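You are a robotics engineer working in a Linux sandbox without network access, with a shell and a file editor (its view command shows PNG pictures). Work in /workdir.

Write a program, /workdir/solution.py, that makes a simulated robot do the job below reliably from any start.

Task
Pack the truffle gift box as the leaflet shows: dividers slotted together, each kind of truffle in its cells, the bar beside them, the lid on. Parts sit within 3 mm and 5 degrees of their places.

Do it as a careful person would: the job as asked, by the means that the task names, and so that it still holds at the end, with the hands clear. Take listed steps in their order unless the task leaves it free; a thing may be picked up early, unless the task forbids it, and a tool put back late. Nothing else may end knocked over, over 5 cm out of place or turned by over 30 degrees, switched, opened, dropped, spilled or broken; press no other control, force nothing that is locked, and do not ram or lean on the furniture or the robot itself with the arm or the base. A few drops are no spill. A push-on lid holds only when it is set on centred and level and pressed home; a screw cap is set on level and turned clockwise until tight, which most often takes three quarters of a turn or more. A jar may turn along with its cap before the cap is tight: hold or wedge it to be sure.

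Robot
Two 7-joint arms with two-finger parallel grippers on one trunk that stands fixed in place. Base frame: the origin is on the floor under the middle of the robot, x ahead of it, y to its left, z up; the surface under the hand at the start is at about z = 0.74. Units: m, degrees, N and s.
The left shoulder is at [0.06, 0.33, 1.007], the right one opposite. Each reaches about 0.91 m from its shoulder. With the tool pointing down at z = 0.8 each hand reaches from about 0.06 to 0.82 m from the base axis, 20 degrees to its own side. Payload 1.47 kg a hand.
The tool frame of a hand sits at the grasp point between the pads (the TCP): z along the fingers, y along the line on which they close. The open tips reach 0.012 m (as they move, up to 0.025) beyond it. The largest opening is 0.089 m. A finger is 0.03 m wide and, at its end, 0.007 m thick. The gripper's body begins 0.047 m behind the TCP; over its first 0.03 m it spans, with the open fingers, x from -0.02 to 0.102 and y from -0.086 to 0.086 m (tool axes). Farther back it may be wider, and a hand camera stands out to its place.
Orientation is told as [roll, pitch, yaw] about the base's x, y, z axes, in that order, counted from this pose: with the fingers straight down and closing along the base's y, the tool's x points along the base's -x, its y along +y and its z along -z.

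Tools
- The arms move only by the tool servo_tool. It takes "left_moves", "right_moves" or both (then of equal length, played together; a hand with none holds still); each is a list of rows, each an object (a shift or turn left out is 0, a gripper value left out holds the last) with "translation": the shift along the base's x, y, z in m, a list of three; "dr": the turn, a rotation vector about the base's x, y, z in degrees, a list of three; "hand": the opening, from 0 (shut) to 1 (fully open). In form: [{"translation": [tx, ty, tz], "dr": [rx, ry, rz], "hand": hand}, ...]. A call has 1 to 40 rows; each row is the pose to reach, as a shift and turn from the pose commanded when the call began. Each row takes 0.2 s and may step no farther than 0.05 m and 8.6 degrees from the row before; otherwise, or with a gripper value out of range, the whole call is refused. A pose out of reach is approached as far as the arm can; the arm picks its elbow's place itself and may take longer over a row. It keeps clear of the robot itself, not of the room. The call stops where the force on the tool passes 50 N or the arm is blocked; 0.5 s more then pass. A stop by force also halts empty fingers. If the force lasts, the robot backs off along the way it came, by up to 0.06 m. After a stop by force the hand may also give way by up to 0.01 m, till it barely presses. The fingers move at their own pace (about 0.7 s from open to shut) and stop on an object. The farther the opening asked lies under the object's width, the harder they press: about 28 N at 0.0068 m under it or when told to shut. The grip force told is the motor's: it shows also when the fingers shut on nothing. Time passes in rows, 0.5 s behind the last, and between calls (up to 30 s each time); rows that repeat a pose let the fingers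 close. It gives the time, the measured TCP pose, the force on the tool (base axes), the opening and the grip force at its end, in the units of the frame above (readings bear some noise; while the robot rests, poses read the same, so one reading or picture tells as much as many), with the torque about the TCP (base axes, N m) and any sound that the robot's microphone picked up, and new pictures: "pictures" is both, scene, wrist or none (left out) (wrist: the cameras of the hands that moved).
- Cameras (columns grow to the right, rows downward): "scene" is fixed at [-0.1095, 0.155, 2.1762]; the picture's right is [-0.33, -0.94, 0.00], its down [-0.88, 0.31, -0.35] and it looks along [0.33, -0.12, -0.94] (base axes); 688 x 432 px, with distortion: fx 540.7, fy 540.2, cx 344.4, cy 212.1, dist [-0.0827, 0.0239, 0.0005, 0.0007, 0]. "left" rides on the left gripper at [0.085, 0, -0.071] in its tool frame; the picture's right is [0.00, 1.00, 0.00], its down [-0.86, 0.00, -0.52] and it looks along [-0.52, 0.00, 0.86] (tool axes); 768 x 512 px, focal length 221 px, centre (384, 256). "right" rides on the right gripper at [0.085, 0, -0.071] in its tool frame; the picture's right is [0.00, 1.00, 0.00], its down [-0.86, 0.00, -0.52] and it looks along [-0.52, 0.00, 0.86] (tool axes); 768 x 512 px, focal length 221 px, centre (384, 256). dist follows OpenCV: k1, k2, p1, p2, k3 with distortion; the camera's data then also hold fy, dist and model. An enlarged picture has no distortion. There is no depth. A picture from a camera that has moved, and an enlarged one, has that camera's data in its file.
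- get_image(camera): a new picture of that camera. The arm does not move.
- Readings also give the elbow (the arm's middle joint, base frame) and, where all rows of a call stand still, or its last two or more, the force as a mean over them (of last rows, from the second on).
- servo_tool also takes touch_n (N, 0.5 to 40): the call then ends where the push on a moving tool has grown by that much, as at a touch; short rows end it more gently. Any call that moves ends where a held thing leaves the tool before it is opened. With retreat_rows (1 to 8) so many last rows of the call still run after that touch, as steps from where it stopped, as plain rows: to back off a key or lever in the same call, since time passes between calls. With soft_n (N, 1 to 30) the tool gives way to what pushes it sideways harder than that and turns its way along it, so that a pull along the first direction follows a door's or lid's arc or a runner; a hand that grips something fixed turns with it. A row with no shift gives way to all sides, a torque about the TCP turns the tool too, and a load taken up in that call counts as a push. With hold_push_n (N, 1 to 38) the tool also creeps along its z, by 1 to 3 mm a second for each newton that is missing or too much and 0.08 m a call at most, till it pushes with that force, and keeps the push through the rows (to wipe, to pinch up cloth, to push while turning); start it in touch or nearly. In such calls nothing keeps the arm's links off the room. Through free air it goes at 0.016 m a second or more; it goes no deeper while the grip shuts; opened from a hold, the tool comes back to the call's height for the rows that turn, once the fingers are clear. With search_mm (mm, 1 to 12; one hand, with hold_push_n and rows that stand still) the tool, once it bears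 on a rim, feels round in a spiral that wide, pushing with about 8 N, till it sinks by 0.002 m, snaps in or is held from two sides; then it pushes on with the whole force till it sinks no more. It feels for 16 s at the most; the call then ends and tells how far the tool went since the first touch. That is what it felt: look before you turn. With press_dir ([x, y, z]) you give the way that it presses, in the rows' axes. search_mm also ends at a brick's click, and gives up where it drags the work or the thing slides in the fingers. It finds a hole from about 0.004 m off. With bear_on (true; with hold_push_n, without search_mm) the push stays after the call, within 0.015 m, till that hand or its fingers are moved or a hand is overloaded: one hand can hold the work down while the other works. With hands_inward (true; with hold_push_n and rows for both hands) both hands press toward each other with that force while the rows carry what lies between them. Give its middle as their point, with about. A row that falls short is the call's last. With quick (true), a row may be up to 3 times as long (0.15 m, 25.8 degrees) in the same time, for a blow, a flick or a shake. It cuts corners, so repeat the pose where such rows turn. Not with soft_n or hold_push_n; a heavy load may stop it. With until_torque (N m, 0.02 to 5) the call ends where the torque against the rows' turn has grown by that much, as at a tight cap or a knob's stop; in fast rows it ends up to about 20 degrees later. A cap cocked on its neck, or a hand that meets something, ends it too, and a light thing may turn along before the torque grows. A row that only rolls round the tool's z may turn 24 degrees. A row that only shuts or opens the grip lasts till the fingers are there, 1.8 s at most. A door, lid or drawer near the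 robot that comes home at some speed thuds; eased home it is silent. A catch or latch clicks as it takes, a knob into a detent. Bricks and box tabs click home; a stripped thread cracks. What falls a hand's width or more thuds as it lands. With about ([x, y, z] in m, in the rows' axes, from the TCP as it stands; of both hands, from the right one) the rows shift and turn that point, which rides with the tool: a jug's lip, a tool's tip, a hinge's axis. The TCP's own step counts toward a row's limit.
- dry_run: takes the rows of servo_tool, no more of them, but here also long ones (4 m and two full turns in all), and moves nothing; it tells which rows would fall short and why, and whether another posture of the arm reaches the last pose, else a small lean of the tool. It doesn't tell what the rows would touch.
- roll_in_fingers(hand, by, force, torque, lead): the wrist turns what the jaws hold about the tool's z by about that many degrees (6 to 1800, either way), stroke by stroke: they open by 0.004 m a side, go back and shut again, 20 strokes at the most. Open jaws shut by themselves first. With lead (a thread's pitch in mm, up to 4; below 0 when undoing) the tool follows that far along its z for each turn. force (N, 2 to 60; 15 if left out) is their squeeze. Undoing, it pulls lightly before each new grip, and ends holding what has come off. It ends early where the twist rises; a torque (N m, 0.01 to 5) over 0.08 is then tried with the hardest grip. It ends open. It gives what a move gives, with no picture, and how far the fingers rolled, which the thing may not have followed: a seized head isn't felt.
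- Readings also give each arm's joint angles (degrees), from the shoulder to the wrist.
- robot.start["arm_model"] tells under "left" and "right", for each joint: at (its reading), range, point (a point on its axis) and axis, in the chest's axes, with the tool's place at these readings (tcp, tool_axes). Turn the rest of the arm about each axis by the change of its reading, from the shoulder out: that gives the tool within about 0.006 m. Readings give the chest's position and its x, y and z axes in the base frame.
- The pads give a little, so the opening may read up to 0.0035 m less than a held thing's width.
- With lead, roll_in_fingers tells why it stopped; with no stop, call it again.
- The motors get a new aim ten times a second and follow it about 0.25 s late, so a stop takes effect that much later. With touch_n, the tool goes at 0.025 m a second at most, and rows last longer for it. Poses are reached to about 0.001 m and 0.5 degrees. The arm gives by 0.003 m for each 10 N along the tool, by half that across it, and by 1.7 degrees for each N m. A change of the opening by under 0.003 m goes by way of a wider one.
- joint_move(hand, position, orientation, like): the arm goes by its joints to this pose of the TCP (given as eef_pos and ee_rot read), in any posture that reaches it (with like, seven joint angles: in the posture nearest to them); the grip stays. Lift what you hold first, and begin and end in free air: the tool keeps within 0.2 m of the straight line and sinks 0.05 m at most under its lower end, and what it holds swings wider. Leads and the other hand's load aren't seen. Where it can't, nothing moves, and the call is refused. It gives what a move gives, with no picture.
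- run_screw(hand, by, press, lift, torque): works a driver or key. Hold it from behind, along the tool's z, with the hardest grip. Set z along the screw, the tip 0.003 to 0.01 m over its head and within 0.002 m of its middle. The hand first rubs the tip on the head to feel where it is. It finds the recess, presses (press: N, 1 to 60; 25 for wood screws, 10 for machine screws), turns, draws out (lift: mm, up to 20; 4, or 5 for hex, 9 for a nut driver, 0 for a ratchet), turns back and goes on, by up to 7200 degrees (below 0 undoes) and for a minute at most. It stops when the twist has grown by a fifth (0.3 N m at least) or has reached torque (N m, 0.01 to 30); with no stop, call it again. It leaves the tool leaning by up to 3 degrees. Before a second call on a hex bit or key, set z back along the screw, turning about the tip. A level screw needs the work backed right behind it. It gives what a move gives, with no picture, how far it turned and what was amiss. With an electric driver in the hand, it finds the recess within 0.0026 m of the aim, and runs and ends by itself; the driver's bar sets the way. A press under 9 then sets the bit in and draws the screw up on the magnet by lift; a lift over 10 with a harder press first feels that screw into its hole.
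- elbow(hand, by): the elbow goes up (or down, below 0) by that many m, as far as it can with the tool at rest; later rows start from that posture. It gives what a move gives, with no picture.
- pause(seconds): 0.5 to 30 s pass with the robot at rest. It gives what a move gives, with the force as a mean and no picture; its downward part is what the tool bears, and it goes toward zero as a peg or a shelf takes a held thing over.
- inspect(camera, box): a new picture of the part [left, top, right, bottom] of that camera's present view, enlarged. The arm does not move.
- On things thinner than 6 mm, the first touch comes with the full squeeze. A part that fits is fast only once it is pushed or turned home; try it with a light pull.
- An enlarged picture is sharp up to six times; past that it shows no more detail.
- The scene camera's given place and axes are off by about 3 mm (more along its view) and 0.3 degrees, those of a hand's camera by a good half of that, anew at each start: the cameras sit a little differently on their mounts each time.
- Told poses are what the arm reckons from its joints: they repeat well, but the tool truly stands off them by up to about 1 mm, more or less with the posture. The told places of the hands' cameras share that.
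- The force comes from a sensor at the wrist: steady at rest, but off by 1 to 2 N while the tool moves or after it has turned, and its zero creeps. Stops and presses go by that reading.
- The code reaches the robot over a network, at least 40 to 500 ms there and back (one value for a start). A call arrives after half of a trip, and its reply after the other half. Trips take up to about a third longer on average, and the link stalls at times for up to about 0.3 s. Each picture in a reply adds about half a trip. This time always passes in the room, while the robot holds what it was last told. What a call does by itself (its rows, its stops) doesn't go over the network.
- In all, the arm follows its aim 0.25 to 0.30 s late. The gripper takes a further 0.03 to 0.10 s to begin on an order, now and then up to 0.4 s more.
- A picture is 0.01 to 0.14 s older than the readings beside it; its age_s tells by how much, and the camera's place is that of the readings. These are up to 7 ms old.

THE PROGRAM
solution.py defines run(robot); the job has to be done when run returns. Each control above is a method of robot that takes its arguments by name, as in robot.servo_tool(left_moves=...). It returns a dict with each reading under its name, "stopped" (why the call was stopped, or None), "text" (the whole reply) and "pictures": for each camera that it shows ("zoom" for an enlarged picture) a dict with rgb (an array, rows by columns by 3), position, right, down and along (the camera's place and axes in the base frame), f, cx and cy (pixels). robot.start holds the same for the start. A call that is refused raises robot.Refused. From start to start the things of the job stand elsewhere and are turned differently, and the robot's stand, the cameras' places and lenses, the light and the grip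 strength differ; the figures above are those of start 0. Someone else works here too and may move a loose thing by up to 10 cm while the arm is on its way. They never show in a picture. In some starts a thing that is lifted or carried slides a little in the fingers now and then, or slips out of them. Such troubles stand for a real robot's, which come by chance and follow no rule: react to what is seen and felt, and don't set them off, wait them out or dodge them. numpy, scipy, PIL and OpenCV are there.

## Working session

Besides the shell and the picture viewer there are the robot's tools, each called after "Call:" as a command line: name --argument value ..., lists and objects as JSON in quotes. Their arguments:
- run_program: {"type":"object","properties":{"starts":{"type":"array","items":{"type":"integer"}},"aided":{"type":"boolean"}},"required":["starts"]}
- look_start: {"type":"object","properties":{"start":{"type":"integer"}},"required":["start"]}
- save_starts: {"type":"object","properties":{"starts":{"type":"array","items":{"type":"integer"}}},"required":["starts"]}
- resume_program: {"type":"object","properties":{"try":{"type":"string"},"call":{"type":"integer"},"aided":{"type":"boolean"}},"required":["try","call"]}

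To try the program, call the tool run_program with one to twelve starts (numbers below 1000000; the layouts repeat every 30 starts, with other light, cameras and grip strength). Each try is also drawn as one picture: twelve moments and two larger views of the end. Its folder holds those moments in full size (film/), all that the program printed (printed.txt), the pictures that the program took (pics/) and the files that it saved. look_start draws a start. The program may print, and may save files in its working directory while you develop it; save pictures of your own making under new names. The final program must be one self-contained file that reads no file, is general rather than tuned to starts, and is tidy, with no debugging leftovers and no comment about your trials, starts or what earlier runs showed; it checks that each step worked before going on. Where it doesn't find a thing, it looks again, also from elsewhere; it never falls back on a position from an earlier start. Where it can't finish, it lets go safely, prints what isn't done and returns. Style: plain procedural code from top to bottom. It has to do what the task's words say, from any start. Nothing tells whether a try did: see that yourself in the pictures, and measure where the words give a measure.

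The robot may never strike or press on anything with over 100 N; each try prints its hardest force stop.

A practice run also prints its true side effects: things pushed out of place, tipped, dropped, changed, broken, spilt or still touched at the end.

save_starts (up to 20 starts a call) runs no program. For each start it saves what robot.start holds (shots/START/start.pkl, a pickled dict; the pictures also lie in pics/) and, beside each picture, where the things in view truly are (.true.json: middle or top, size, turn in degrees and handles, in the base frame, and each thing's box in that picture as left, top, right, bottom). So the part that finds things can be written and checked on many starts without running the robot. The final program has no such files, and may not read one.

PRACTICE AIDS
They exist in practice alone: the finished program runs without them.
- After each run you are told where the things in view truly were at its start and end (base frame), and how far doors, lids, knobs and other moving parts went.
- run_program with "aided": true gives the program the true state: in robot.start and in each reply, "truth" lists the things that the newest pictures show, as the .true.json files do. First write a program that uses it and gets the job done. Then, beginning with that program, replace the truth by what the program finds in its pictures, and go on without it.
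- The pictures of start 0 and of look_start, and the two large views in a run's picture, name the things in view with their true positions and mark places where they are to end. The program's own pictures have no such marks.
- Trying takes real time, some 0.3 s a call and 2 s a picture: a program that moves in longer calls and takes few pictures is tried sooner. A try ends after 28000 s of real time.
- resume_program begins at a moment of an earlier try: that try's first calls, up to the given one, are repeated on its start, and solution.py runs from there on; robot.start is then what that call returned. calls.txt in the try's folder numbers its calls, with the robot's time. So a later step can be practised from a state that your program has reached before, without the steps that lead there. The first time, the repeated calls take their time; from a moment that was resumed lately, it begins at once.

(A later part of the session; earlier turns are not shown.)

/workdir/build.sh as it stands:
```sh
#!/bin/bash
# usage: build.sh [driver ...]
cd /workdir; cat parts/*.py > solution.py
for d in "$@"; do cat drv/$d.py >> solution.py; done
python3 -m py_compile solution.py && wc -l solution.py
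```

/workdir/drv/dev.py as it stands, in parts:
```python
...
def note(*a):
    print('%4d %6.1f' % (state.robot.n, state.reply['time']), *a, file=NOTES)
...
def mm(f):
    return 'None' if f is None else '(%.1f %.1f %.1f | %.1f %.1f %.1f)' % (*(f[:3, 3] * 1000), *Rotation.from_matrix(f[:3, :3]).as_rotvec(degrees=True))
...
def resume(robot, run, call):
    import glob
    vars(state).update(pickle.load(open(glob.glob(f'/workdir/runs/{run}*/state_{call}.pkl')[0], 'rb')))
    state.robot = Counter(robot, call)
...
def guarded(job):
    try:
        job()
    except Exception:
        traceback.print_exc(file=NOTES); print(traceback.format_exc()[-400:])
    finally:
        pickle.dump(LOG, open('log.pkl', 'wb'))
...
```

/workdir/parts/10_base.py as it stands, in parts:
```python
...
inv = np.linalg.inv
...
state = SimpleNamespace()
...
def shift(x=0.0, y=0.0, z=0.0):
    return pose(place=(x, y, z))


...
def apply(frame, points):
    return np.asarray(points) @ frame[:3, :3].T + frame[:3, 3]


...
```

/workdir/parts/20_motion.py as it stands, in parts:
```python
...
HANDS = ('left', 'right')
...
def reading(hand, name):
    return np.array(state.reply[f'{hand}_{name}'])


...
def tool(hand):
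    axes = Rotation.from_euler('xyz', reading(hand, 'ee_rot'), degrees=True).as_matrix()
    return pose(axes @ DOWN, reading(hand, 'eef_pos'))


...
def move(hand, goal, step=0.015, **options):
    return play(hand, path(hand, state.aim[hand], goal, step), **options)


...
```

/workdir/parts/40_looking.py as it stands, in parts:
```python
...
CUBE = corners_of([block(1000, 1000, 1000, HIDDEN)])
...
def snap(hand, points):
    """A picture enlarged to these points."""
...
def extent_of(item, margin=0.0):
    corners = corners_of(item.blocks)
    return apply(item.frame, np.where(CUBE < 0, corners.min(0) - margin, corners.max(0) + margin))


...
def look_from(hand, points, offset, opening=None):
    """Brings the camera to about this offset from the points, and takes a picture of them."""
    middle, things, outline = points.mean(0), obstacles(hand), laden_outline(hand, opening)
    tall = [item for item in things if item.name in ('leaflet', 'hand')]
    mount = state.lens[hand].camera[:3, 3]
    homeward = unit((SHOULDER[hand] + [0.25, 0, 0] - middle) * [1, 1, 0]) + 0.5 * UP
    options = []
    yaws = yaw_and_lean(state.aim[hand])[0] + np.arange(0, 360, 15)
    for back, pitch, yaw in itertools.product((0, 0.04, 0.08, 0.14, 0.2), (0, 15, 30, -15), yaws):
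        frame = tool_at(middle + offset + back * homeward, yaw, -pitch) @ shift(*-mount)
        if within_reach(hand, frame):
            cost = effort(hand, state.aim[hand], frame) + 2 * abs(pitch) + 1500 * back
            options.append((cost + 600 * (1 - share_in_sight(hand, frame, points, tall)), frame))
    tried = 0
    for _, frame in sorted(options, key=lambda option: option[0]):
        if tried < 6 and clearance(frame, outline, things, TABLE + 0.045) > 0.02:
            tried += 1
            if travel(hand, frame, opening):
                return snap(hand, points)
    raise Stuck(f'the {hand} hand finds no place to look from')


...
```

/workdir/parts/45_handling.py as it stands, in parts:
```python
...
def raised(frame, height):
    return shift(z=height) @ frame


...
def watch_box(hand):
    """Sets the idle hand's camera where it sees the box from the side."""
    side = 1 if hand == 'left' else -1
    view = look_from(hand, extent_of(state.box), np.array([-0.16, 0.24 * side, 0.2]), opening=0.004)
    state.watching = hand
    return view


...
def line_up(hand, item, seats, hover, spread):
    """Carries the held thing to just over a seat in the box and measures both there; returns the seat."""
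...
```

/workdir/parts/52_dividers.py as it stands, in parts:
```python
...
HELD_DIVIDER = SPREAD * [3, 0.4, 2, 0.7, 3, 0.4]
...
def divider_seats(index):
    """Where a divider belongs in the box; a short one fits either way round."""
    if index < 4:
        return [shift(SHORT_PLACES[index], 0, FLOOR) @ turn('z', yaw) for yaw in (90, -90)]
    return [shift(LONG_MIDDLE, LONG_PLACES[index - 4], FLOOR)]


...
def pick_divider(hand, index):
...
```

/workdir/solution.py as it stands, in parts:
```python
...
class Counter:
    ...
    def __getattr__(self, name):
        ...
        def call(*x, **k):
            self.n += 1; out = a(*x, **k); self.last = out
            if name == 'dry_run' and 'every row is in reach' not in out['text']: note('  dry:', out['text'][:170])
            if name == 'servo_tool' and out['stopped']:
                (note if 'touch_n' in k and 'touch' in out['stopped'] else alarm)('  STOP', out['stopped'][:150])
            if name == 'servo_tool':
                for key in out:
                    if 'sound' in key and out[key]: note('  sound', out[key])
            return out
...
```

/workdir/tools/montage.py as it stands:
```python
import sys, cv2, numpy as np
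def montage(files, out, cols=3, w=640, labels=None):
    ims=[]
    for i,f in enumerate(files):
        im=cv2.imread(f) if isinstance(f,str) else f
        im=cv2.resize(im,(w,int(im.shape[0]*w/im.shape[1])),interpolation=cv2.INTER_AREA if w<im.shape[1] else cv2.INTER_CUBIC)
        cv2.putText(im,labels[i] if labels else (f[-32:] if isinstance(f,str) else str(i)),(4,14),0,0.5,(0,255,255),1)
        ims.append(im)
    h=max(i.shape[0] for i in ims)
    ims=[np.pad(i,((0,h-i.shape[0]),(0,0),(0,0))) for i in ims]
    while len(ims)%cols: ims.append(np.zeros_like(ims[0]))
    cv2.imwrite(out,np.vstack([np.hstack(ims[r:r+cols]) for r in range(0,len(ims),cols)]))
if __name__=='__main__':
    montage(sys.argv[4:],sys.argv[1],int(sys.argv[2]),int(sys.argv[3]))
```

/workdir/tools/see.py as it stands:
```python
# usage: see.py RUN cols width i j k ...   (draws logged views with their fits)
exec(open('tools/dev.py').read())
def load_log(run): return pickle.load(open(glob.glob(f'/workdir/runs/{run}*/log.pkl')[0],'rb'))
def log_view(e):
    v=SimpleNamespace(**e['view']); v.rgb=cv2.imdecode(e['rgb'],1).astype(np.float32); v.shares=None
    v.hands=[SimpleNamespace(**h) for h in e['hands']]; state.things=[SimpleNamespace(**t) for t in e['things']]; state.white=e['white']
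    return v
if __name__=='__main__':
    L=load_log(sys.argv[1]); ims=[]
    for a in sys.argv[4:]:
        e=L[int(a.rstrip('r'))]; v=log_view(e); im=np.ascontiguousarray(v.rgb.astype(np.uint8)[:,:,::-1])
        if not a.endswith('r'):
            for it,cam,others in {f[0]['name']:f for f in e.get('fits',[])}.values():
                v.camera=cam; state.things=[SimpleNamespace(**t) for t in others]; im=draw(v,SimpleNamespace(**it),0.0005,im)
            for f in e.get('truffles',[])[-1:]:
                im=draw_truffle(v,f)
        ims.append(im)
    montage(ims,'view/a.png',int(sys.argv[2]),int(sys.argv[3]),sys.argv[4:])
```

```bash
cd /workdir && ls runs | tail -6 && sed -i "s/(note if 'touch_n' in k and 'touch' in out\['stopped'\] else alarm)('  STOP', out\['stopped'\]\[:150\])/(note if 'as was asked' in out['stopped'] else alarm)('  STOP', out['stopped'][:60])/" drv/dev.py && grep -n "STOP" drv/dev.py; for s in 4 2; do echo "--- $s"; grep -v STOP runs/019_start$s/notes.txt | cut -c1-150; done
```

```text
018_start0
019_start0
019_start1
019_start2
019_start3
019_start4
48:                (note if 'as was asked' in out['stopped'] else alarm)('  STOP', out['stopped'][:60])
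--- 4
   2    3.5 > take_posture left (380.0 470.0 1120.0 | 127.3 127.3 0.0)
   3    8.9 > take_posture right (380.0 -420.0 1120.0 | 127.3 127.3 0.0)
   4   12.2 > survey
  21   33.6   search [0, 1, 2, 3, 4] 0.78 (543.0 16.0 740.0 | 0.0 0.0 0.0)
  21   33.6   search [0, 1, 2, 3, 4] 0.80 (429.0 1.0 740.0 | 0.0 0.0 -88.0)
  21   33.6   search [0, 1, 2, 3, 4] 0.83 (627.0 367.0 740.0 | 0.0 0.0 -80.0)
  21   33.6   search [0, 1, 2, 3, 4] 0.86 (387.0 283.0 740.0 | 0.0 0.0 88.0)
  21   33.6   search [0, 1, 2, 3, 4] 0.97 (630.0 -275.0 740.0 | 0.0 0.0 20.0)
  21   33.6 > calibrate right j [29, 30, 17, 46, -9, 105, -139]
  36   66.8   fit box [5, 6, 7, 8, 9] 0.86 (-2.5 1.7 0.7 | 0.2 -0.2 2.2)
  36   66.8 > calibrate left j [-16, -24, -6, 115, -2, 89, 69]
  53   98.1   fit box [10, 11, 12, 13, 14] 0.95 (0.9 -0.1 -0.6 | -0.2 0.1 -0.1)
  53   98.1 > locate rack left
  59  108.8   fit rack [15, 16] 0.98 (-3.1 -1.0 -0.3 | -0.1 -0.1 -1.3)
  62  113.5 > pick_divider left 0 j [-19, 31, 5, 85, -3, 64, -145]
  64  117.3     approach -> (0.0 -82.5 39.8 | 180.0 -0.0 0.0)
  65  117.3   fit rack [18] 0.85 (0.2 0.8 0.1 | 0.1 -0.0 0.0)
  67  122.3     lower -> 0.0005 F [ 0.1 -0.2  0.1] w 0.0131 0.0
  68  123.8     set_fingers -> 0.0028 F [ 0.1 -0.1  0. ] w 0.0028 20.8
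  69  126.0 > insert_divider left 0 divider
  73  130.9   fit box [19, 20] 0.90 (0.2 -0.0 -0.3 | 0.0 -0.2 -0.1)
  73  130.9   fit divider [19, 20] 1.00 (1.7 0.2 0.7 | -0.3 -1.8 0.3)
  75  137.2     lower -> 0.0126 F [-0.1  0.3  0.2] w 0.0028 20.4
  80  141.0   fit box [21, 22] 0.92 (-0.1 1.6 -0.2 | 0.0 -0.0 -0.2)
  80  141.0   fit divider [21, 22] 1.00 (-0.8 -0.1 0.1 | -0.0 -0.1 -0.1)
  82  147.1     lower -> 0.0122 F [-0.1 -0.6  0.8] w 0.0028 21.7
  87  150.8   fit box [23, 24] 0.91 (-0.7 0.2 -0.0 | -0.0 -0.0 0.1)
  87  150.8   fit divider [23, 24] 1.00 (0.2 0.1 0.1 | -0.2 0.1 0.0)
  89  156.4     lower -> 0.0201 F [-0.3  0.2 -0.3] w 0.0028 21.2
  94  160.1   fit box [25, 26] 0.91 (-1.7 0.3 0.3 | -0.0 0.0 -0.2)
  94  160.1   fit divider [25, 26] 1.00 (0.7 -0.2 1.1 | 0.3 -1.6 -0.1)
  96  166.1     lower -> 0.0163 F [ 0.1 -0.2 -0.2] w 0.0028 21.5
 101  169.8   fit box [27, 28] 0.90 (-0.1 1.7 -0.1 | 0.0 -0.0 -0.2)
 101  169.8   fit divider [27, 28] 1.00 (0.2 0.1 0.5 | -0.1 -0.5 0.1)
 103  175.7     lower -> 0.0161 F [-0.4  0.2  0.6] w 0.0028 20.8
 108  179.4   fit box [29, 30] 0.90 (0.8 1.3 -0.0 | 0.0 0.0 0.0)
 108  179.4   fit divider [29, 30] 1.00 (-0.1 0.1 0.2 | -0.1 -0.1 0.0)
 110  185.3     lower -> 0.0137 F [-0.1  0.3 -0.1] w 0.0028 20.8
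 111  187.2 > withdraw
 112  189.8     lower -> 0.1752 F [0.1 0.  0.2] w 0.0032 20.7
 113  191.4     set_fingers -> 0.0129 F [ 0.1 -0.1  0.1] w 0.0129 0.1
--- 2
   2    3.0 > take_posture left (380.0 470.0 1120.0 | 127.3 127.3 0.0)
   3    8.4 > take_posture right (380.0 -420.0 1120.0 | 127.3 127.3 0.0)
   4   11.4 > survey
  21   31.5   search [0, 1, 2, 3, 4] 0.74 (648.0 28.0 740.0 | 0.0 0.0 0.0)
  21   31.5   search [0, 1, 2, 3, 4] 0.86 (489.0 22.0 740.0 | 0.0 0.0 -84.0)
  21   31.5   search [0, 1, 2, 3, 4] 0.84 (687.0 370.0 740.0 | 0.0 0.0 -88.0)
  21   31.5   search [0, 1, 2, 3, 4] 0.86 (468.0 307.0 740.0 | 0.0 0.0 80.0)
  21   31.5   search [0, 1, 2, 3, 4] 0.89 (747.0 -338.0 740.0 | 0.0 0.0 56.0)
  21   31.5 > calibrate right j [29, 30, 17, 46, -9, 105, -139]
  36   64.0   fit box [5, 6, 7, 8, 9] 0.90 (-0.9 0.7 -0.4 | 0.1 -0.1 -0.1)
  36   64.0 > calibrate left j [-18, -24, -4, 115, -2, 89, 68]
  53   93.5   fit box [10, 11, 12, 13, 14] 0.92 (-1.6 0.2 0.6 | -0.1 0.1 0.4)
  53   93.5 > locate rack left
  59  103.1   fit rack [15, 16] 0.98 (-1.1 1.3 -0.3 | -0.2 0.0 2.4)
  62  107.6 > pick_divider left 0 j [-27, 46, 22, 63, -17, 74, -133]
  64  111.0     approach -> (0.0 -82.5 39.8 | 180.0 -0.0 0.0)
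  65  111.0   fit rack [18] 0.87 (-0.0 0.2 -0.0 | 0.1 0.0 0.1)
  67  115.5     lower -> 0.0003 F [ 0.   0.  -0.2] w 0.0129 0.1
  68  117.0     set_fingers -> 0.0027 F [-0.2  0.  -0.1] w 0.0027 23.4
  69  119.2 > insert_divider left 0 divider
  73  123.8   fit box [19, 20] 0.88 (1.3 0.1 -0.9 | -0.1 0.2 -0.1)
  73  123.8   fit divider [19, 20] 1.00 (0.8 0.1 1.1 | -0.1 -1.7 0.1)
  75  130.1     lower -> 0.0017 F [-0.3  0.3  0.8] w 0.0027 23.3
  76  131.5     set_fingers -> 0.0129 F [0.1 0.2 0. ] w 0.0129 0.1
  79  133.2   fit box [21, 22] 0.91 (-0.1 0.5 0.6 | -0.1 0.1 -0.0)
  79  133.2   fit divider [21, 22] 1.00 (0.0 0.1 1.4 | -0.1 -0.7 0.1)
  79  133.2     offset_in_box -> (0.0 0.1 1.4 | -0.1 -0.7 0.1)
  79  133.2 > pick_divider left 1 j [-10, 20, 41, 124, -20, 42, -129]
  81  139.3     approach -> (0.0 -49.5 39.8 | 180.0 -0.0 0.0)
  82  139.3   fit rack [23] 0.88 (0.1 0.2 -0.1 | 0.1 -0.1 -0.0)
  84  143.8     lower -> -0.0004 F [ 0.1  0.  -0.2] w 0.0129 0.1
  85  145.3     set_fingers -> 0.0027 F [-0.2 -0.1 -0.2] w 0.0027 23.4
  86  147.6 > insert_divider left 1 divider
  90  152.1   fit box [24, 25] 0.86 (0.4 -0.1 -0.6 | -0.0 -0.2 -0.1)
  90  152.1   fit divider [24, 25] 1.00 (0.1 -0.1 1.3 | 0.1 -2.0 0.0)
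  94  155.7   fit box [26, 27] 0.87 (0.2 -0.0 0.3 | -0.0 0.0 0.1)
  94  155.7   fit divider [26, 27] 1.00 (0.6 0.2 0.7 | -0.3 -1.4 0.1)
  98  159.1   fit box [28, 29] 0.87 (-0.1 0.2 -0.2 | 0.0 -0.0 -0.0)
  98  159.1   fit divider [28, 29] 1.00 (0.1 -0.1 0.5 | 0.1 -0.4 -0.1)
 100  164.8     lower -> 0.0127 F [0.  0.2 0. ] w 0.0027 22.6
 105  168.3   fit box [30, 31] 0.87 (0.1 1.5 0.2 | -0.0 0.1 -0.0)
 105  168.3   fit divider [30, 31] 1.00 (-0.5 -0.0 -0.2 | 0.1 0.4 -0.0)
 107  173.4     lower -> 0.0210 F [-0.4  0.2  1.1] w 0.0027 23.0
 112  176.7   fit box [32, 33] 0.87 (-0.9 -0.1 -0.0 | -0.0 -0.0 -0.1)
 112  176.7   fit divider [32, 33] 1.00 (1.1 0.0 0.8 | -0.1 -1.0 0.1)
 116  180.2   fit box [34, 35] 0.88 (0.0 0.0 -0.0 | -0.0 -0.0 0.0)
 116  180.2   fit divider [34, 35] 1.00 (-0.0 0.2 0.5 | -0.2 -0.5 0.1)
 118  185.6     lower -> 0.0144 F [ 0.  -0.2 -0.2] w 0.003 22.9
 123  189.2   fit box [36, 37] 0.86 (0.4 1.1 -0.1 | 0.0 0.0 -0.0)
 123  189.2   fit divider [36, 37] 1.00 (-0.5 -0.1 -0.1 | 0.3 0.4 -0.2)
 125  194.4     lower -> 0.0213 F [-0.9  0.3  1.6] w 0.003 22.8
 130  197.7   fit box [38, 39] 0.86 (-1.1 0.1 0.0 | -0.0 -0.0 -0.1)
 130  197.7   fit divider [38, 39] 1.00 (0.6 0.1 0.7 | -0.1 -1.0 0.0)
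 134  201.2   fit box [40, 41] 0.86 (-0.3 0.0 -0.0 | 0.0 0.1 0.0)
 134  201.2   fit divider [40, 41] 1.00 (0.1 -0.3 0.4 | 0.2 -0.5 -0.2)
 136  206.4     lower -> 0.0209 F [ 0.  -0.1 -0.3] w 0.003 23.4
 141  209.7   fit box [42, 43] 0.86 (1.1 0.8 0.1 | 0.0 -0.1 0.2)
 141  209.7   fit divider [42, 43] 1.00 (1.1 0.9 0.2 | -0.7 -0.2 0.2)
 143  215.3     lower -> 0.0162 F [-0.2 -0.2 -0.1] w 0.0027 22.9
 144  217.2 > withdraw
 145  219.4     lower -> 0.1791 F [ 0.  -0.2  0.1] w 0.0027 23.3
 146  220.9     set_fingers -> 0.0129 F [-0.1  0.1 -0.1] w 0.0129 0.0
```

```bash
cd /workdir && python3 tools/see.py 019_start4 2 900 19 20 21 22; grep -v STOP runs/019_start0/notes.txt | grep -A9 "insert_divider" | grep -v "set_fin\|pick_d\|approach\|rack" | cut -c1-120 | head -50
```

```text
  69  110.5 > insert_divider left 0 divider
  73  115.4   fit box [19, 20] 0.92 (0.4 1.1 -0.1 | 0.1 0.0 -0.1)
  73  115.4   fit divider [19, 20] 0.97 (-1.8 0.6 -0.3 | -0.3 -0.0 0.5)
  75  121.2     lower -> -0.0006 F [ 0.2 -0.1  0.2] w 0.0028 25.2
  79  124.1   fit box [21, 22] 0.93 (-0.0 -0.2 -0.1 | 0.0 -0.1 -0.0)
  79  124.1   fit divider [21, 22] 0.97 (-0.0 0.7 0.2 | 1.4 -0.1 0.0)
  79  124.1     offset_in_box -> (-0.0 0.7 0.2 | 1.4 -0.1 0.0)
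--
  87  143.9 > insert_divider left 1 divider
  91  148.7   fit box [24, 25] 0.89 (0.5 -1.3 0.1 | -0.0 -0.1 -0.0)
  91  148.7   fit divider [24, 25] 0.90 (-2.7 0.1 0.2 | -0.2 -0.1 0.3)
  93  154.7     lower -> -0.0001 F [0.  0.1 1. ] w 0.0028 25.0
  97  157.6   fit box [26, 27] 0.90 (0.5 0.0 -0.3 | 0.0 -0.0 0.2)
  97  157.6   fit divider [26, 27] 0.97 (0.0 0.7 0.1 | 1.7 -0.1 0.2)
  97  157.6     offset_in_box -> (0.0 0.7 0.1 | 1.7 -0.1 0.2)
--
 104  171.6 > insert_divider left 2 divider
 108  176.8   fit box [29, 30] 0.92 (0.4 -0.1 0.2 | -0.1 -0.1 0.0)
 108  176.8   fit divider [29, 30] 0.97 (-1.8 0.4 1.1 | -0.4 0.2 0.2)
 110  181.4     lower -> 0.0211 F [-0.2  0.   1. ] w 0.0028 24.8
 115  184.4   fit box [31, 32] 0.92 (0.2 0.7 -0.2 | 0.0 0.0 0.0)
 115  184.4   fit divider [31, 32] 0.97 (-0.3 0.0 -0.4 | 0.1 0.4 -0.1)
 117  190.1     lower -> 0.0002 F [-1.5  1.6  6.2] w 0.0028 24.2
 121  193.4   fit box [33, 34] 0.92 (0.9 0.4 -0.0 | 0.0 -0.0 0.3)
 121  193.4   fit divider [33, 34] 0.74 (-0.0 0.6 0.0 | 1.9 -0.1 0.3)
--
 128  208.7 > insert_divider left 3 divider
 132  214.9   fit box [36, 37] 0.87 (0.2 -0.3 -0.1 | -0.0 0.0 0.0)
 132  214.9   fit divider [36, 37] 0.91 (-1.0 0.4 0.3 | 0.2 0.3 0.2)
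 134  219.7     lower -> 0.0210 F [-0.3  0.3  0.2] w 0.0028 25.2
 139  222.7   fit box [38, 39] 0.86 (0.5 0.9 0.1 | 0.0 0.0 0.1)
 139  222.7   fit divider [38, 39] 0.93 (-0.3 0.2 0.2 | 0.1 0.5 -0.0)
 141  228.4     lower -> 0.0004 F [-1.6  1.1  5.5] w 0.0028 24.6
 145  231.7   fit box [40, 41] 0.87 (0.7 0.4 -0.1 | 0.0 -0.0 0.2)
 145  231.7   fit divider [40, 41] 0.96 (0.0 0.3 0.3 | -0.5 0.1 -0.1)
--
 152  246.8 > insert_divider left 4 divider
 156  253.4   fit box [43, 44] 0.83 (0.8 0.7 0.6 | -0.0 -0.0 -0.1)
 156  253.4   fit divider [43, 44] 1.00 (0.0 -0.0 0.9 | 0.0 -0.3 0.3)
 158  259.5     lower -> 0.0003 F [0.  0.2 0.7] w 0.0028 25.3
 162  262.4   fit box [45, 46] 0.82 (0.4 0.4 -0.1 | 0.1 -0.0 -0.0)
 162  262.4   fit divider [45, 46] 0.98 (0.1 0.7 -0.2 | -0.6 0.2 0.5)
 162  262.4     offset_in_box -> (0.1 0.7 -0.2 | -0.6 0.2 0.5)
--
 169  276.9 > insert_divider left 5 divider
 173  283.6   fit box [48, 49] 0.75 (-0.0 0.2 0.2 | 0.1 -0.0 -0.0)
 173  283.6   fit divider [48, 49] 0.95 (0.1 0.2 1.6 | -0.3 -0.3 0.3)
 175  290.0     lower -> 0.0006 F [-0.1  0.3  0.9] w 0.0028 24.7
 179  292.9   fit box [50, 51] 0.83 (-0.2 0.2 0.0 | -0.0 0.2 0.2)
 179  292.9   fit divider [50, 51] 0.98 (0.1 1.1 -0.4 | -0.4 0.2 0.3)
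```

View /workdir/view/a.png

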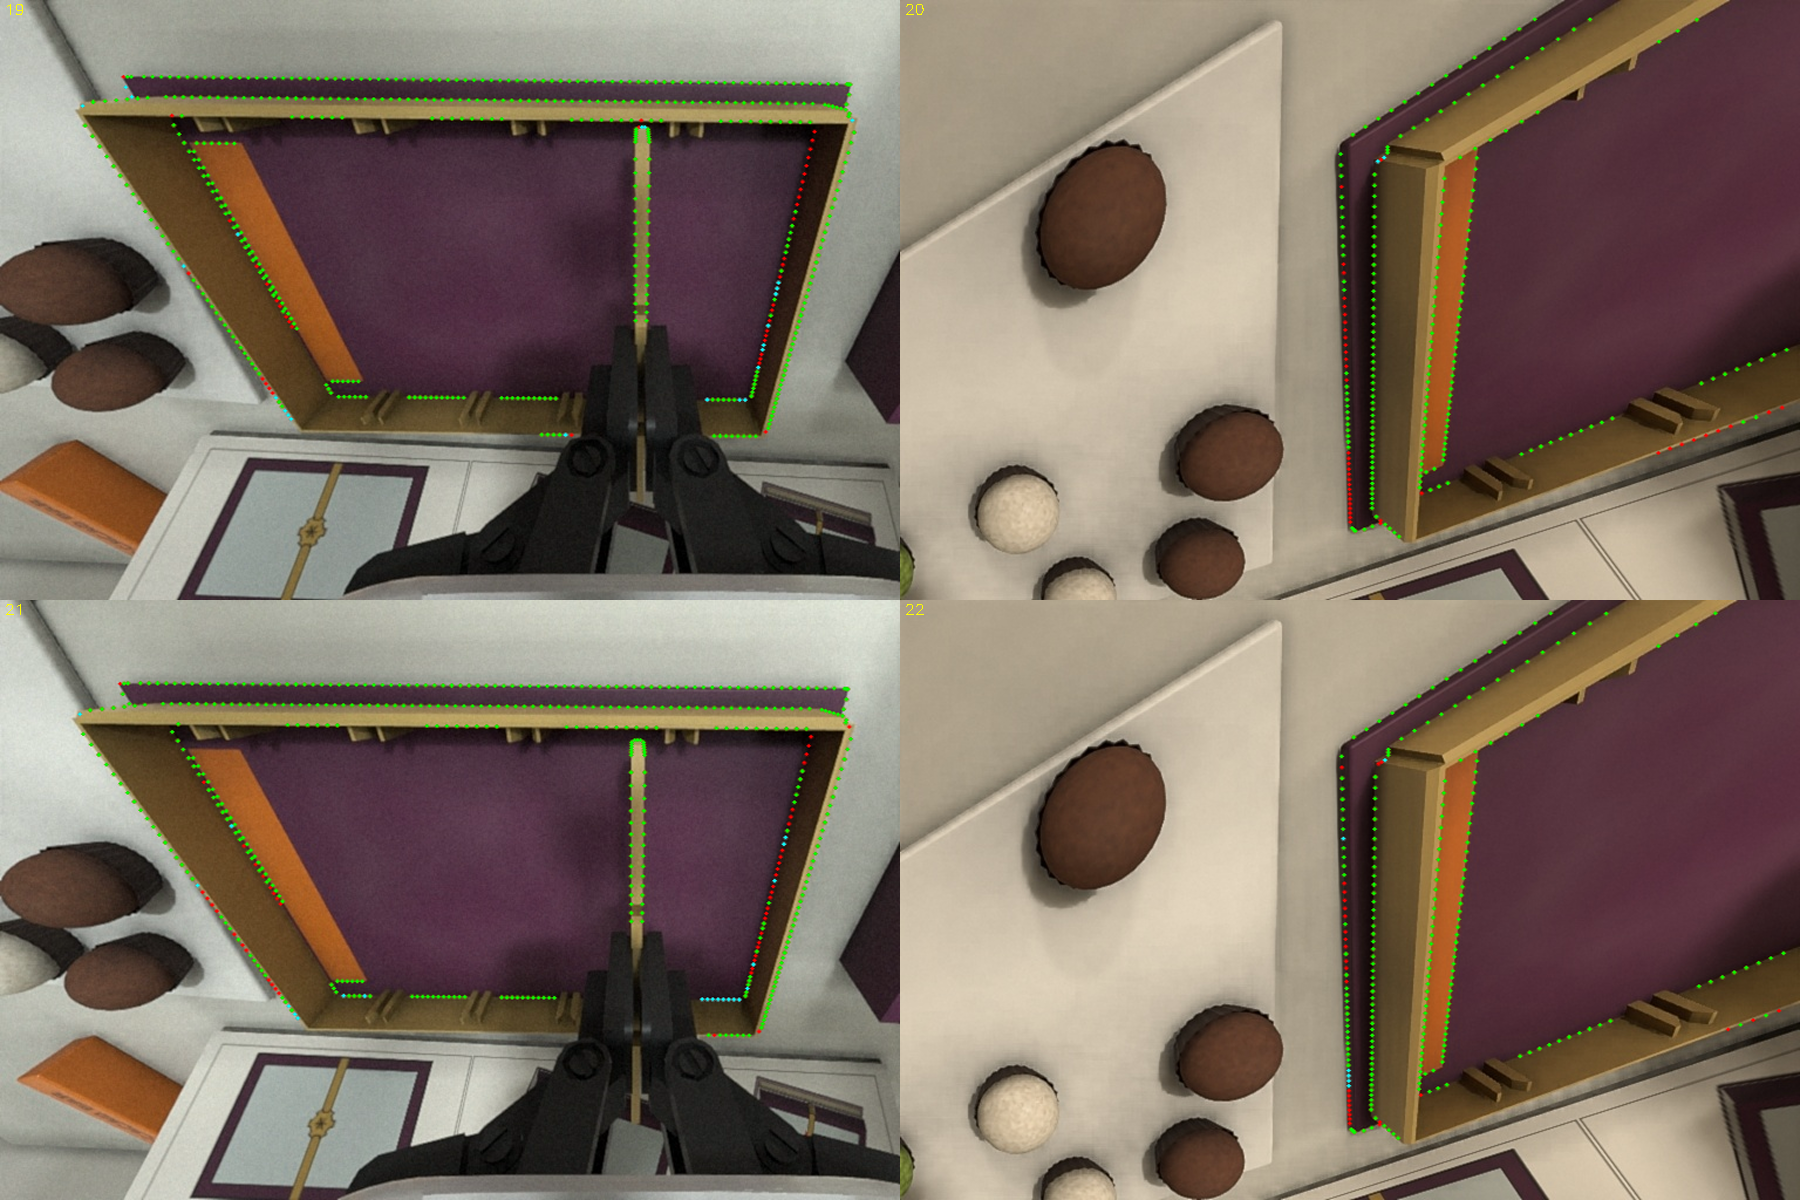

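```bash
cd /workdir && python3 tools/see.py 019_start0 3 600 24 25 29 30 36 37 43 44 45; cp view/a.png view/b.png;  python3 tools/see.py 014 3 600 1 2 3 4 5 6; for s in 3 1; do echo "--- $s"; grep -v STOP runs/019_start$s/notes.txt | cut -c1-150 | tail -n +14 | tail -42; done
```

```text
--- 3
  59   82.9   fit rack [15, 16] 0.96 (-2.4 -3.5 0.1 | 0.0 0.1 -0.8)
  62   89.5 > pick_divider left 0 j [4, -7, -30, 137, 14, 42, -71]
  64   92.3     approach -> (0.0 -82.5 39.8 | 180.0 -0.0 0.0)
  65   92.3   fit rack [18] 0.90 (-0.2 -0.7 -0.0 | 0.0 -0.1 0.0)
  67   95.6     lower -> 0.0004 F [ 0.4 -0.2  0. ] w 0.0124 0.0
  68   97.1     set_fingers -> 0.0027 F [ 0.  -0.1 -0.2] w 0.0027 25.0
  69   99.0 !! DROPPED divider (500.8 407.2 771.7 | 0.1 0.2 -88.5)
  69   99.0 > withdraw
--- 1
  83  135.1 > insert_divider left 1 divider
  87  139.6   fit box [23, 24] 0.88 (0.0 -0.2 -0.5 | 0.1 0.1 0.0)
  87  139.6   fit divider [23, 24] 0.94 (-1.1 -0.7 -0.3 | 1.1 0.6 0.3)
  89  145.6     lower -> 0.0000 F [-0.9  0.2  4.5] w 0.0027 24.4
  90  147.5     set_fingers -> 0.0127 F [0.  0.  0.2] w 0.0127 0.0
  93  149.1   fit box [25, 26] 0.87 (0.4 0.6 0.2 | -0.1 -0.1 0.0)
  93  149.1   fit divider [25, 26] 0.95 (-0.0 -0.2 -0.2 | 0.5 0.1 0.0)
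  93  149.1     offset_in_box -> (-0.0 -0.2 -0.2 | 0.5 0.1 0.0)
  93  149.1 > pick_divider left 2 j [19, 19, 9, 118, -6, 44, 17]
  95  155.5     approach -> (0.0 -16.5 39.8 | 0.0 180.0 0.0)
  96  155.5   fit rack [27] 0.96 (0.0 -0.1 -0.2 | -0.0 0.0 -0.0)
  98  159.5     lower -> 0.0000 F [-0.1  0.   0. ] w 0.0127 0.1
  99  160.9     set_fingers -> 0.0027 F [-0.1  0.   0.1] w 0.0027 24.8
 100  163.1 > insert_divider left 2 divider
 104  167.6   fit box [28, 29] 0.89 (0.0 0.0 -0.2 | -0.0 0.0 0.0)
 104  167.6   fit divider [28, 29] 0.96 (-1.6 -0.8 -0.3 | 1.0 0.5 0.4)
 106  173.5     lower -> 0.0000 F [-0.8  0.7  4.6] w 0.0027 24.4
 107  175.3     set_fingers -> 0.0127 F [ 0.1 -0.1 -0.1] w 0.0127 0.0
 110  176.9   fit box [30, 31] 0.91 (1.2 0.2 0.2 | 0.0 -0.1 0.0)
 110  176.9   fit divider [30, 31] 0.97 (-0.0 -0.1 -0.2 | 0.2 0.1 0.1)
 110  176.9     offset_in_box -> (-0.0 -0.1 -0.2 | 0.2 0.1 0.1)
 110  176.9 > pick_divider left 3 j [23, 22, 10, 114, -6, 46, 22]
 112  183.6     approach -> (0.0 16.5 39.8 | 0.0 180.0 0.0)
 113  183.6   fit rack [32] 0.96 (0.2 -0.2 -0.3 | -0.1 0.0 0.1)
 115  187.8     lower -> 0.0003 F [ 0.  -0.1  0.1] w 0.0127 0.0
 116  189.2     set_fingers -> 0.0032 F [0.4 0.  0. ] w 0.0032 25.3
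 117  191.4 > insert_divider left 3 divider
 121  196.4   fit box [33, 34] 0.91 (-0.5 -0.2 -0.7 | -0.0 0.0 -0.0)
 121  196.4   fit divider [33, 34] 0.86 (-1.0 -0.9 -0.5 | 1.1 0.2 0.3)
 123  201.4     lower -> 0.0200 F [-0.2  0.1 -0.1] w 0.0027 24.6
 128  204.5   fit box [35, 36] 0.90 (0.1 0.1 0.1 | -0.0 0.0 0.0)
 128  204.5   fit divider [35, 36] 0.89 (0.9 0.1 -0.1 | -0.3 -1.7 -0.1)
 132  207.7   fit box [37, 38] 0.91 (-0.0 0.0 -0.2 | 0.0 -0.0 -0.0)
 132  207.7   fit divider [37, 38] 0.92 (-0.1 0.2 -0.3 | -0.2 -0.0 -0.0)
 134  213.8     lower -> -0.0004 F [-0.2  0.  -0.1] w 0.0027 25.2
 135  215.2     set_fingers -> 0.0127 F [-0.2  0.1 -0.2] w 0.0127 0.0
 138  216.8   fit box [39, 40] 0.90 (0.1 0.1 0.4 | 0.0 -0.1 0.0)
 138  216.8   fit divider [39, 40] 0.97 (0.0 -0.0 0.1 | 0.7 -0.0 0.1)
 138  216.8     offset_in_box -> (0.0 -0.0 0.1 | 0.7 -0.0 0.1)
 138  216.8 > pick_divider left 4 j [27, 23, 11, 113, -7, 44, 28]
 138  216.8     approach -> None
 138  216.8 > withdraw
```

View /workdir/view/b.png

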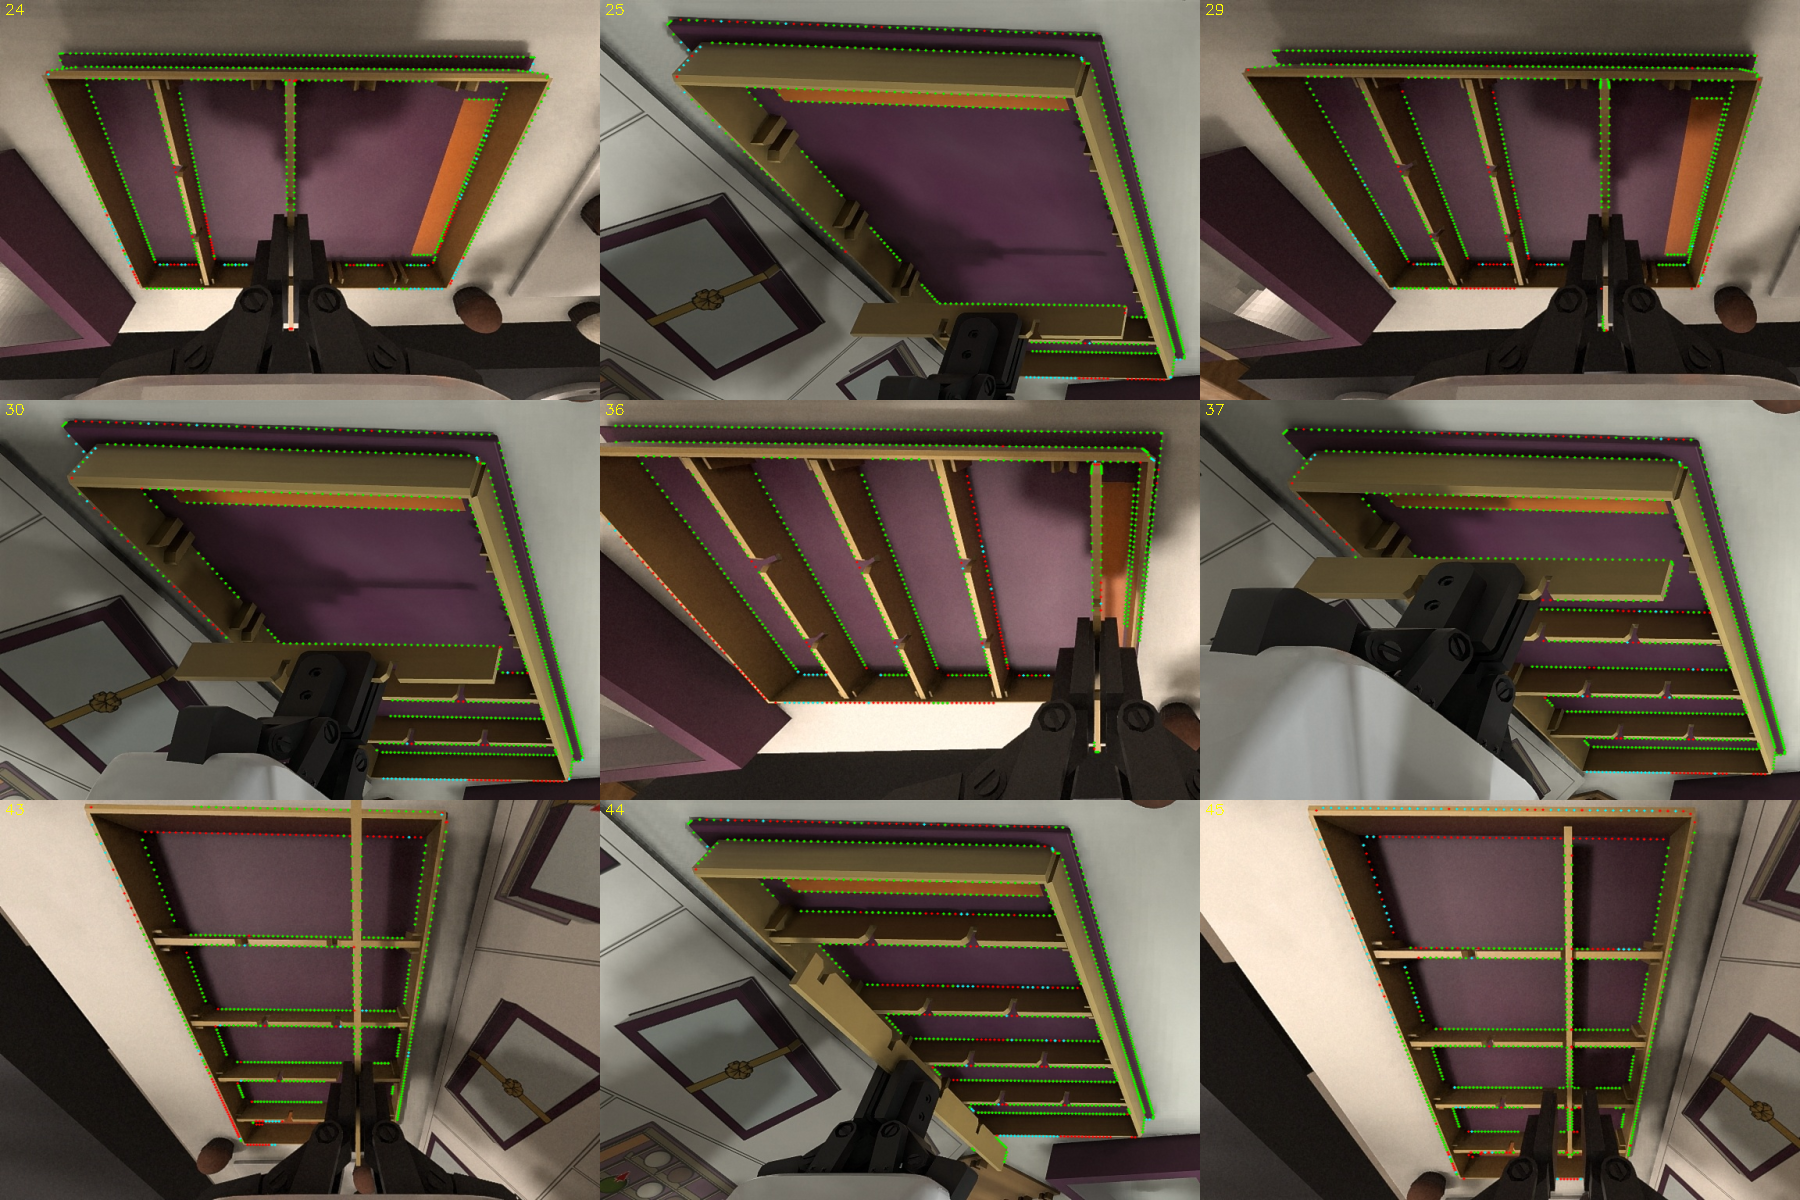

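```bash
cd /workdir && sed -i 's/options.append((cost + 600 \* (1 - share_in_sight/options.append((cost + 2500 * (1 - share_in_sight/' parts/40_looking.py && ls runs/019_start4/*.pkl && cat > drv/e8.py <<'E'
def job(robot):
    resume(robot, '019_start4', 62)
    watch_box('right')
    d = pick_divider('left', 0)
    hand='left'
    seat = line_up(hand, d, divider_seats(0), shift(0, 0.014, 0.036), HELD_DIVIDER)
    goal = state.box.frame @ seat @ inv(d.grip)
    for z in (0.026,0.023,0.021,0.019,0.017,0.014,0.011,0.008,0.004,0):
        move(hand, raised(goal, z), step=0.004)
        note(z, mm(inv(raised(goal,z))@tool(hand)), reading(hand,'wrist_force'), reading(hand,'ft_torque'))
        if z in (0.023,0.019,0.011,0):
            for h in HANDS: v=snap(h, apply(d.frame, CUBE*[0.012,0.012,0.012]+[0.071*np.sign(d.grip[0,0]),0,0.005]) if h==hand else extent_of(d,0.01))
def run(robot): guarded(lambda: job(robot))
E
./build.sh dev e8
```

```text
runs/019_start4/log.pkl
runs/019_start4/state_111.pkl
runs/019_start4/state_21.pkl
runs/019_start4/state_36.pkl
runs/019_start4/state_62.pkl
1537 solution.py
```

Call:
resume_program --try "019_start4" --call 62

```text
start 4: the program ran to its end; ended at 163 s after 32 calls; force stops 0; side effects: gb short0 is still touched; picture: runs/020_start4/film.png
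truly, at the start (base frame, m): gift box middle [0.431, 0.003, 0.753], turned -86.0 degrees; short card divider middle [0.544, 0.358, 0.755], turned -81.0 degrees; short card divider middle [0.577, 0.363, 0.755], turned -81.0 degrees; short card divider middle [0.61, 0.368, 0.755], turned -81.0 degrees; short card divider middle [0.642, 0.373, 0.755], turned -81.0 degrees; long card divider middle [0.675, 0.377, 0.755], turned -81.0 degrees; long card divider middle [0.708, 0.382, 0.755], turned -81.0 degrees; cocoa truffle middle [0.336, -0.194, 0.762], turned -125.0 degrees; cocoa truffle middle [0.434, -0.168, 0.762], turned 90.0 degrees; cocoa truffle middle [0.484, -0.183, 0.762], turned -92.0 degrees; coconut truffle middle [0.282, -0.278, 0.756], turned 129.0 degrees; coconut truffle middle [0.418, -0.245, 0.762], turned -92.0 degrees; coconut truffle middle [0.48, -0.235, 0.762], turned 36.0 degrees; pistachio truffle middle [0.295, -0.341, 0.756], turned -80.0 degrees; pistachio truffle middle [0.416, -0.309, 0.762], turned -92.0 degrees; pistachio truffle middle [0.484, -0.351, 0.762], turned -136.0 degrees
truly, at the end (base frame, m): gift box middle [0.432, 0.002, 0.753], turned -86.0 degrees; short card divider middle [0.43, 0.068, 0.765], turned -176.0 degrees; short card divider middle [0.577, 0.363, 0.755], turned -81.0 degrees; short card divider middle [0.61, 0.368, 0.755], turned -81.0 degrees; short card divider middle [0.642, 0.373, 0.755], turned -81.0 degrees; long card divider middle [0.675, 0.377, 0.755], turned -81.0 degrees; long card divider middle [0.708, 0.382, 0.755], turned -81.0 degrees; cocoa truffle middle [0.336, -0.194, 0.762], turned -125.0 degrees; cocoa truffle middle [0.434, -0.168, 0.762], turned 90.0 degrees; cocoa truffle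 middle [0.484, -0.183, 0.762], turned -92.0 degrees; coconut truffle middle [0.282, -0.278, 0.756], turned 129.0 degrees; coconut truffle middle [0.418, -0.245, 0.762], turned -92.0 degrees; coconut truffle middle [0.48, -0.235, 0.762], turned 36.0 degrees; pistachio truffle middle [0.295, -0.341, 0.756], turned -80.0 degrees; pistachio truffle middle [0.416, -0.309, 0.762], turned -92.0 degrees; pistachio truffle middle [0.484, -0.351, 0.762], turned -136.0 degrees
```

```bash
cd /workdir && cat runs/020_start4/notes.txt | cut -c1-150; python3 tools/see.py 020 3 600 2 3 4r 5r 6r 7r 8r 9r 11r
```

```text
  65  122.6 > pick_divider left 0 j [-19, 31, 5, 85, -3, 64, -145]
  67  126.3     approach -> (0.0 -82.5 39.8 | 180.0 -0.0 0.0)
  68  126.3   fit rack [1] 0.86 (0.3 0.4 -0.2 | 0.1 0.0 -0.0)
  70  131.2     lower -> -0.0000 F [-0.2  0.1 -0.1] w 0.0131 0.1
  71  132.8     set_fingers -> 0.0028 F [-0.2  0.3 -0.1] w 0.0028 20.6
  76  139.9   fit box [2, 3] 0.93 (0.5 0.1 -0.2 | 0.0 -0.1 -0.1)
  76  139.9   fit divider [2, 3] 0.96 (1.9 0.3 0.8 | 0.0 -0.2 0.3)
  77  144.4 0.026 (-0.2 -0.0 0.2 | -0.1 0.1 0.1) [ 0.2  0.3 -0.8] [ 0.    0.16 -0.05]
  78  145.7 0.023 (-0.1 -0.1 -0.3 | -0.1 0.1 0.1) [ 0.2  0.3 -0.6] [ 0.    0.16 -0.04]
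  81  148.4 0.021 (-0.3 -0.0 -1.4 | -0.1 -0.3 0.2) [-0.1  0.3  1.7] [ 0.01 -0.02 -0.04]
  82  149.8 0.019 (-0.3 -0.4 -2.8 | -0.1 -0.7 0.0) [-1.7  0.8  4.4] [ 0.02 -0.17 -0.02]
  85  152.6 0.017 (-0.6 -0.4 -3.4 | 0.0 -0.8 0.1) [-1.3  0.4  4.8] [ 0.01 -0.18 -0.04]
  86  153.9 0.014 (-0.8 -0.3 -3.5 | 0.0 -0.9 0.1) [-1.5  0.3  5.7] [-0.01 -0.21 -0.06]
  87  155.3 0.011 (-0.9 -0.5 -3.7 | 0.0 -1.0 0.0) [-0.7  0.8  5.7] [ 0.02 -0.28 -0.02]
  90  158.1 0.008 (-1.2 -0.5 -3.8 | 0.0 -0.9 0.1) [-1.2  0.1  5.9] [ 0.01 -0.17 -0.06]
  91  159.7 0.004 (-1.8 -1.0 -7.5 | -0.2 -0.6 -0.1) [-4.4  4.6 21.2] [ 0.11 -0.19 -0.07]
  92  161.4 0 (-2.6 -1.5 -4.5 | 0.3 0.3 0.2) [-2.2  3.7 29.2] [ 0.06  0.23 -0.18]
```

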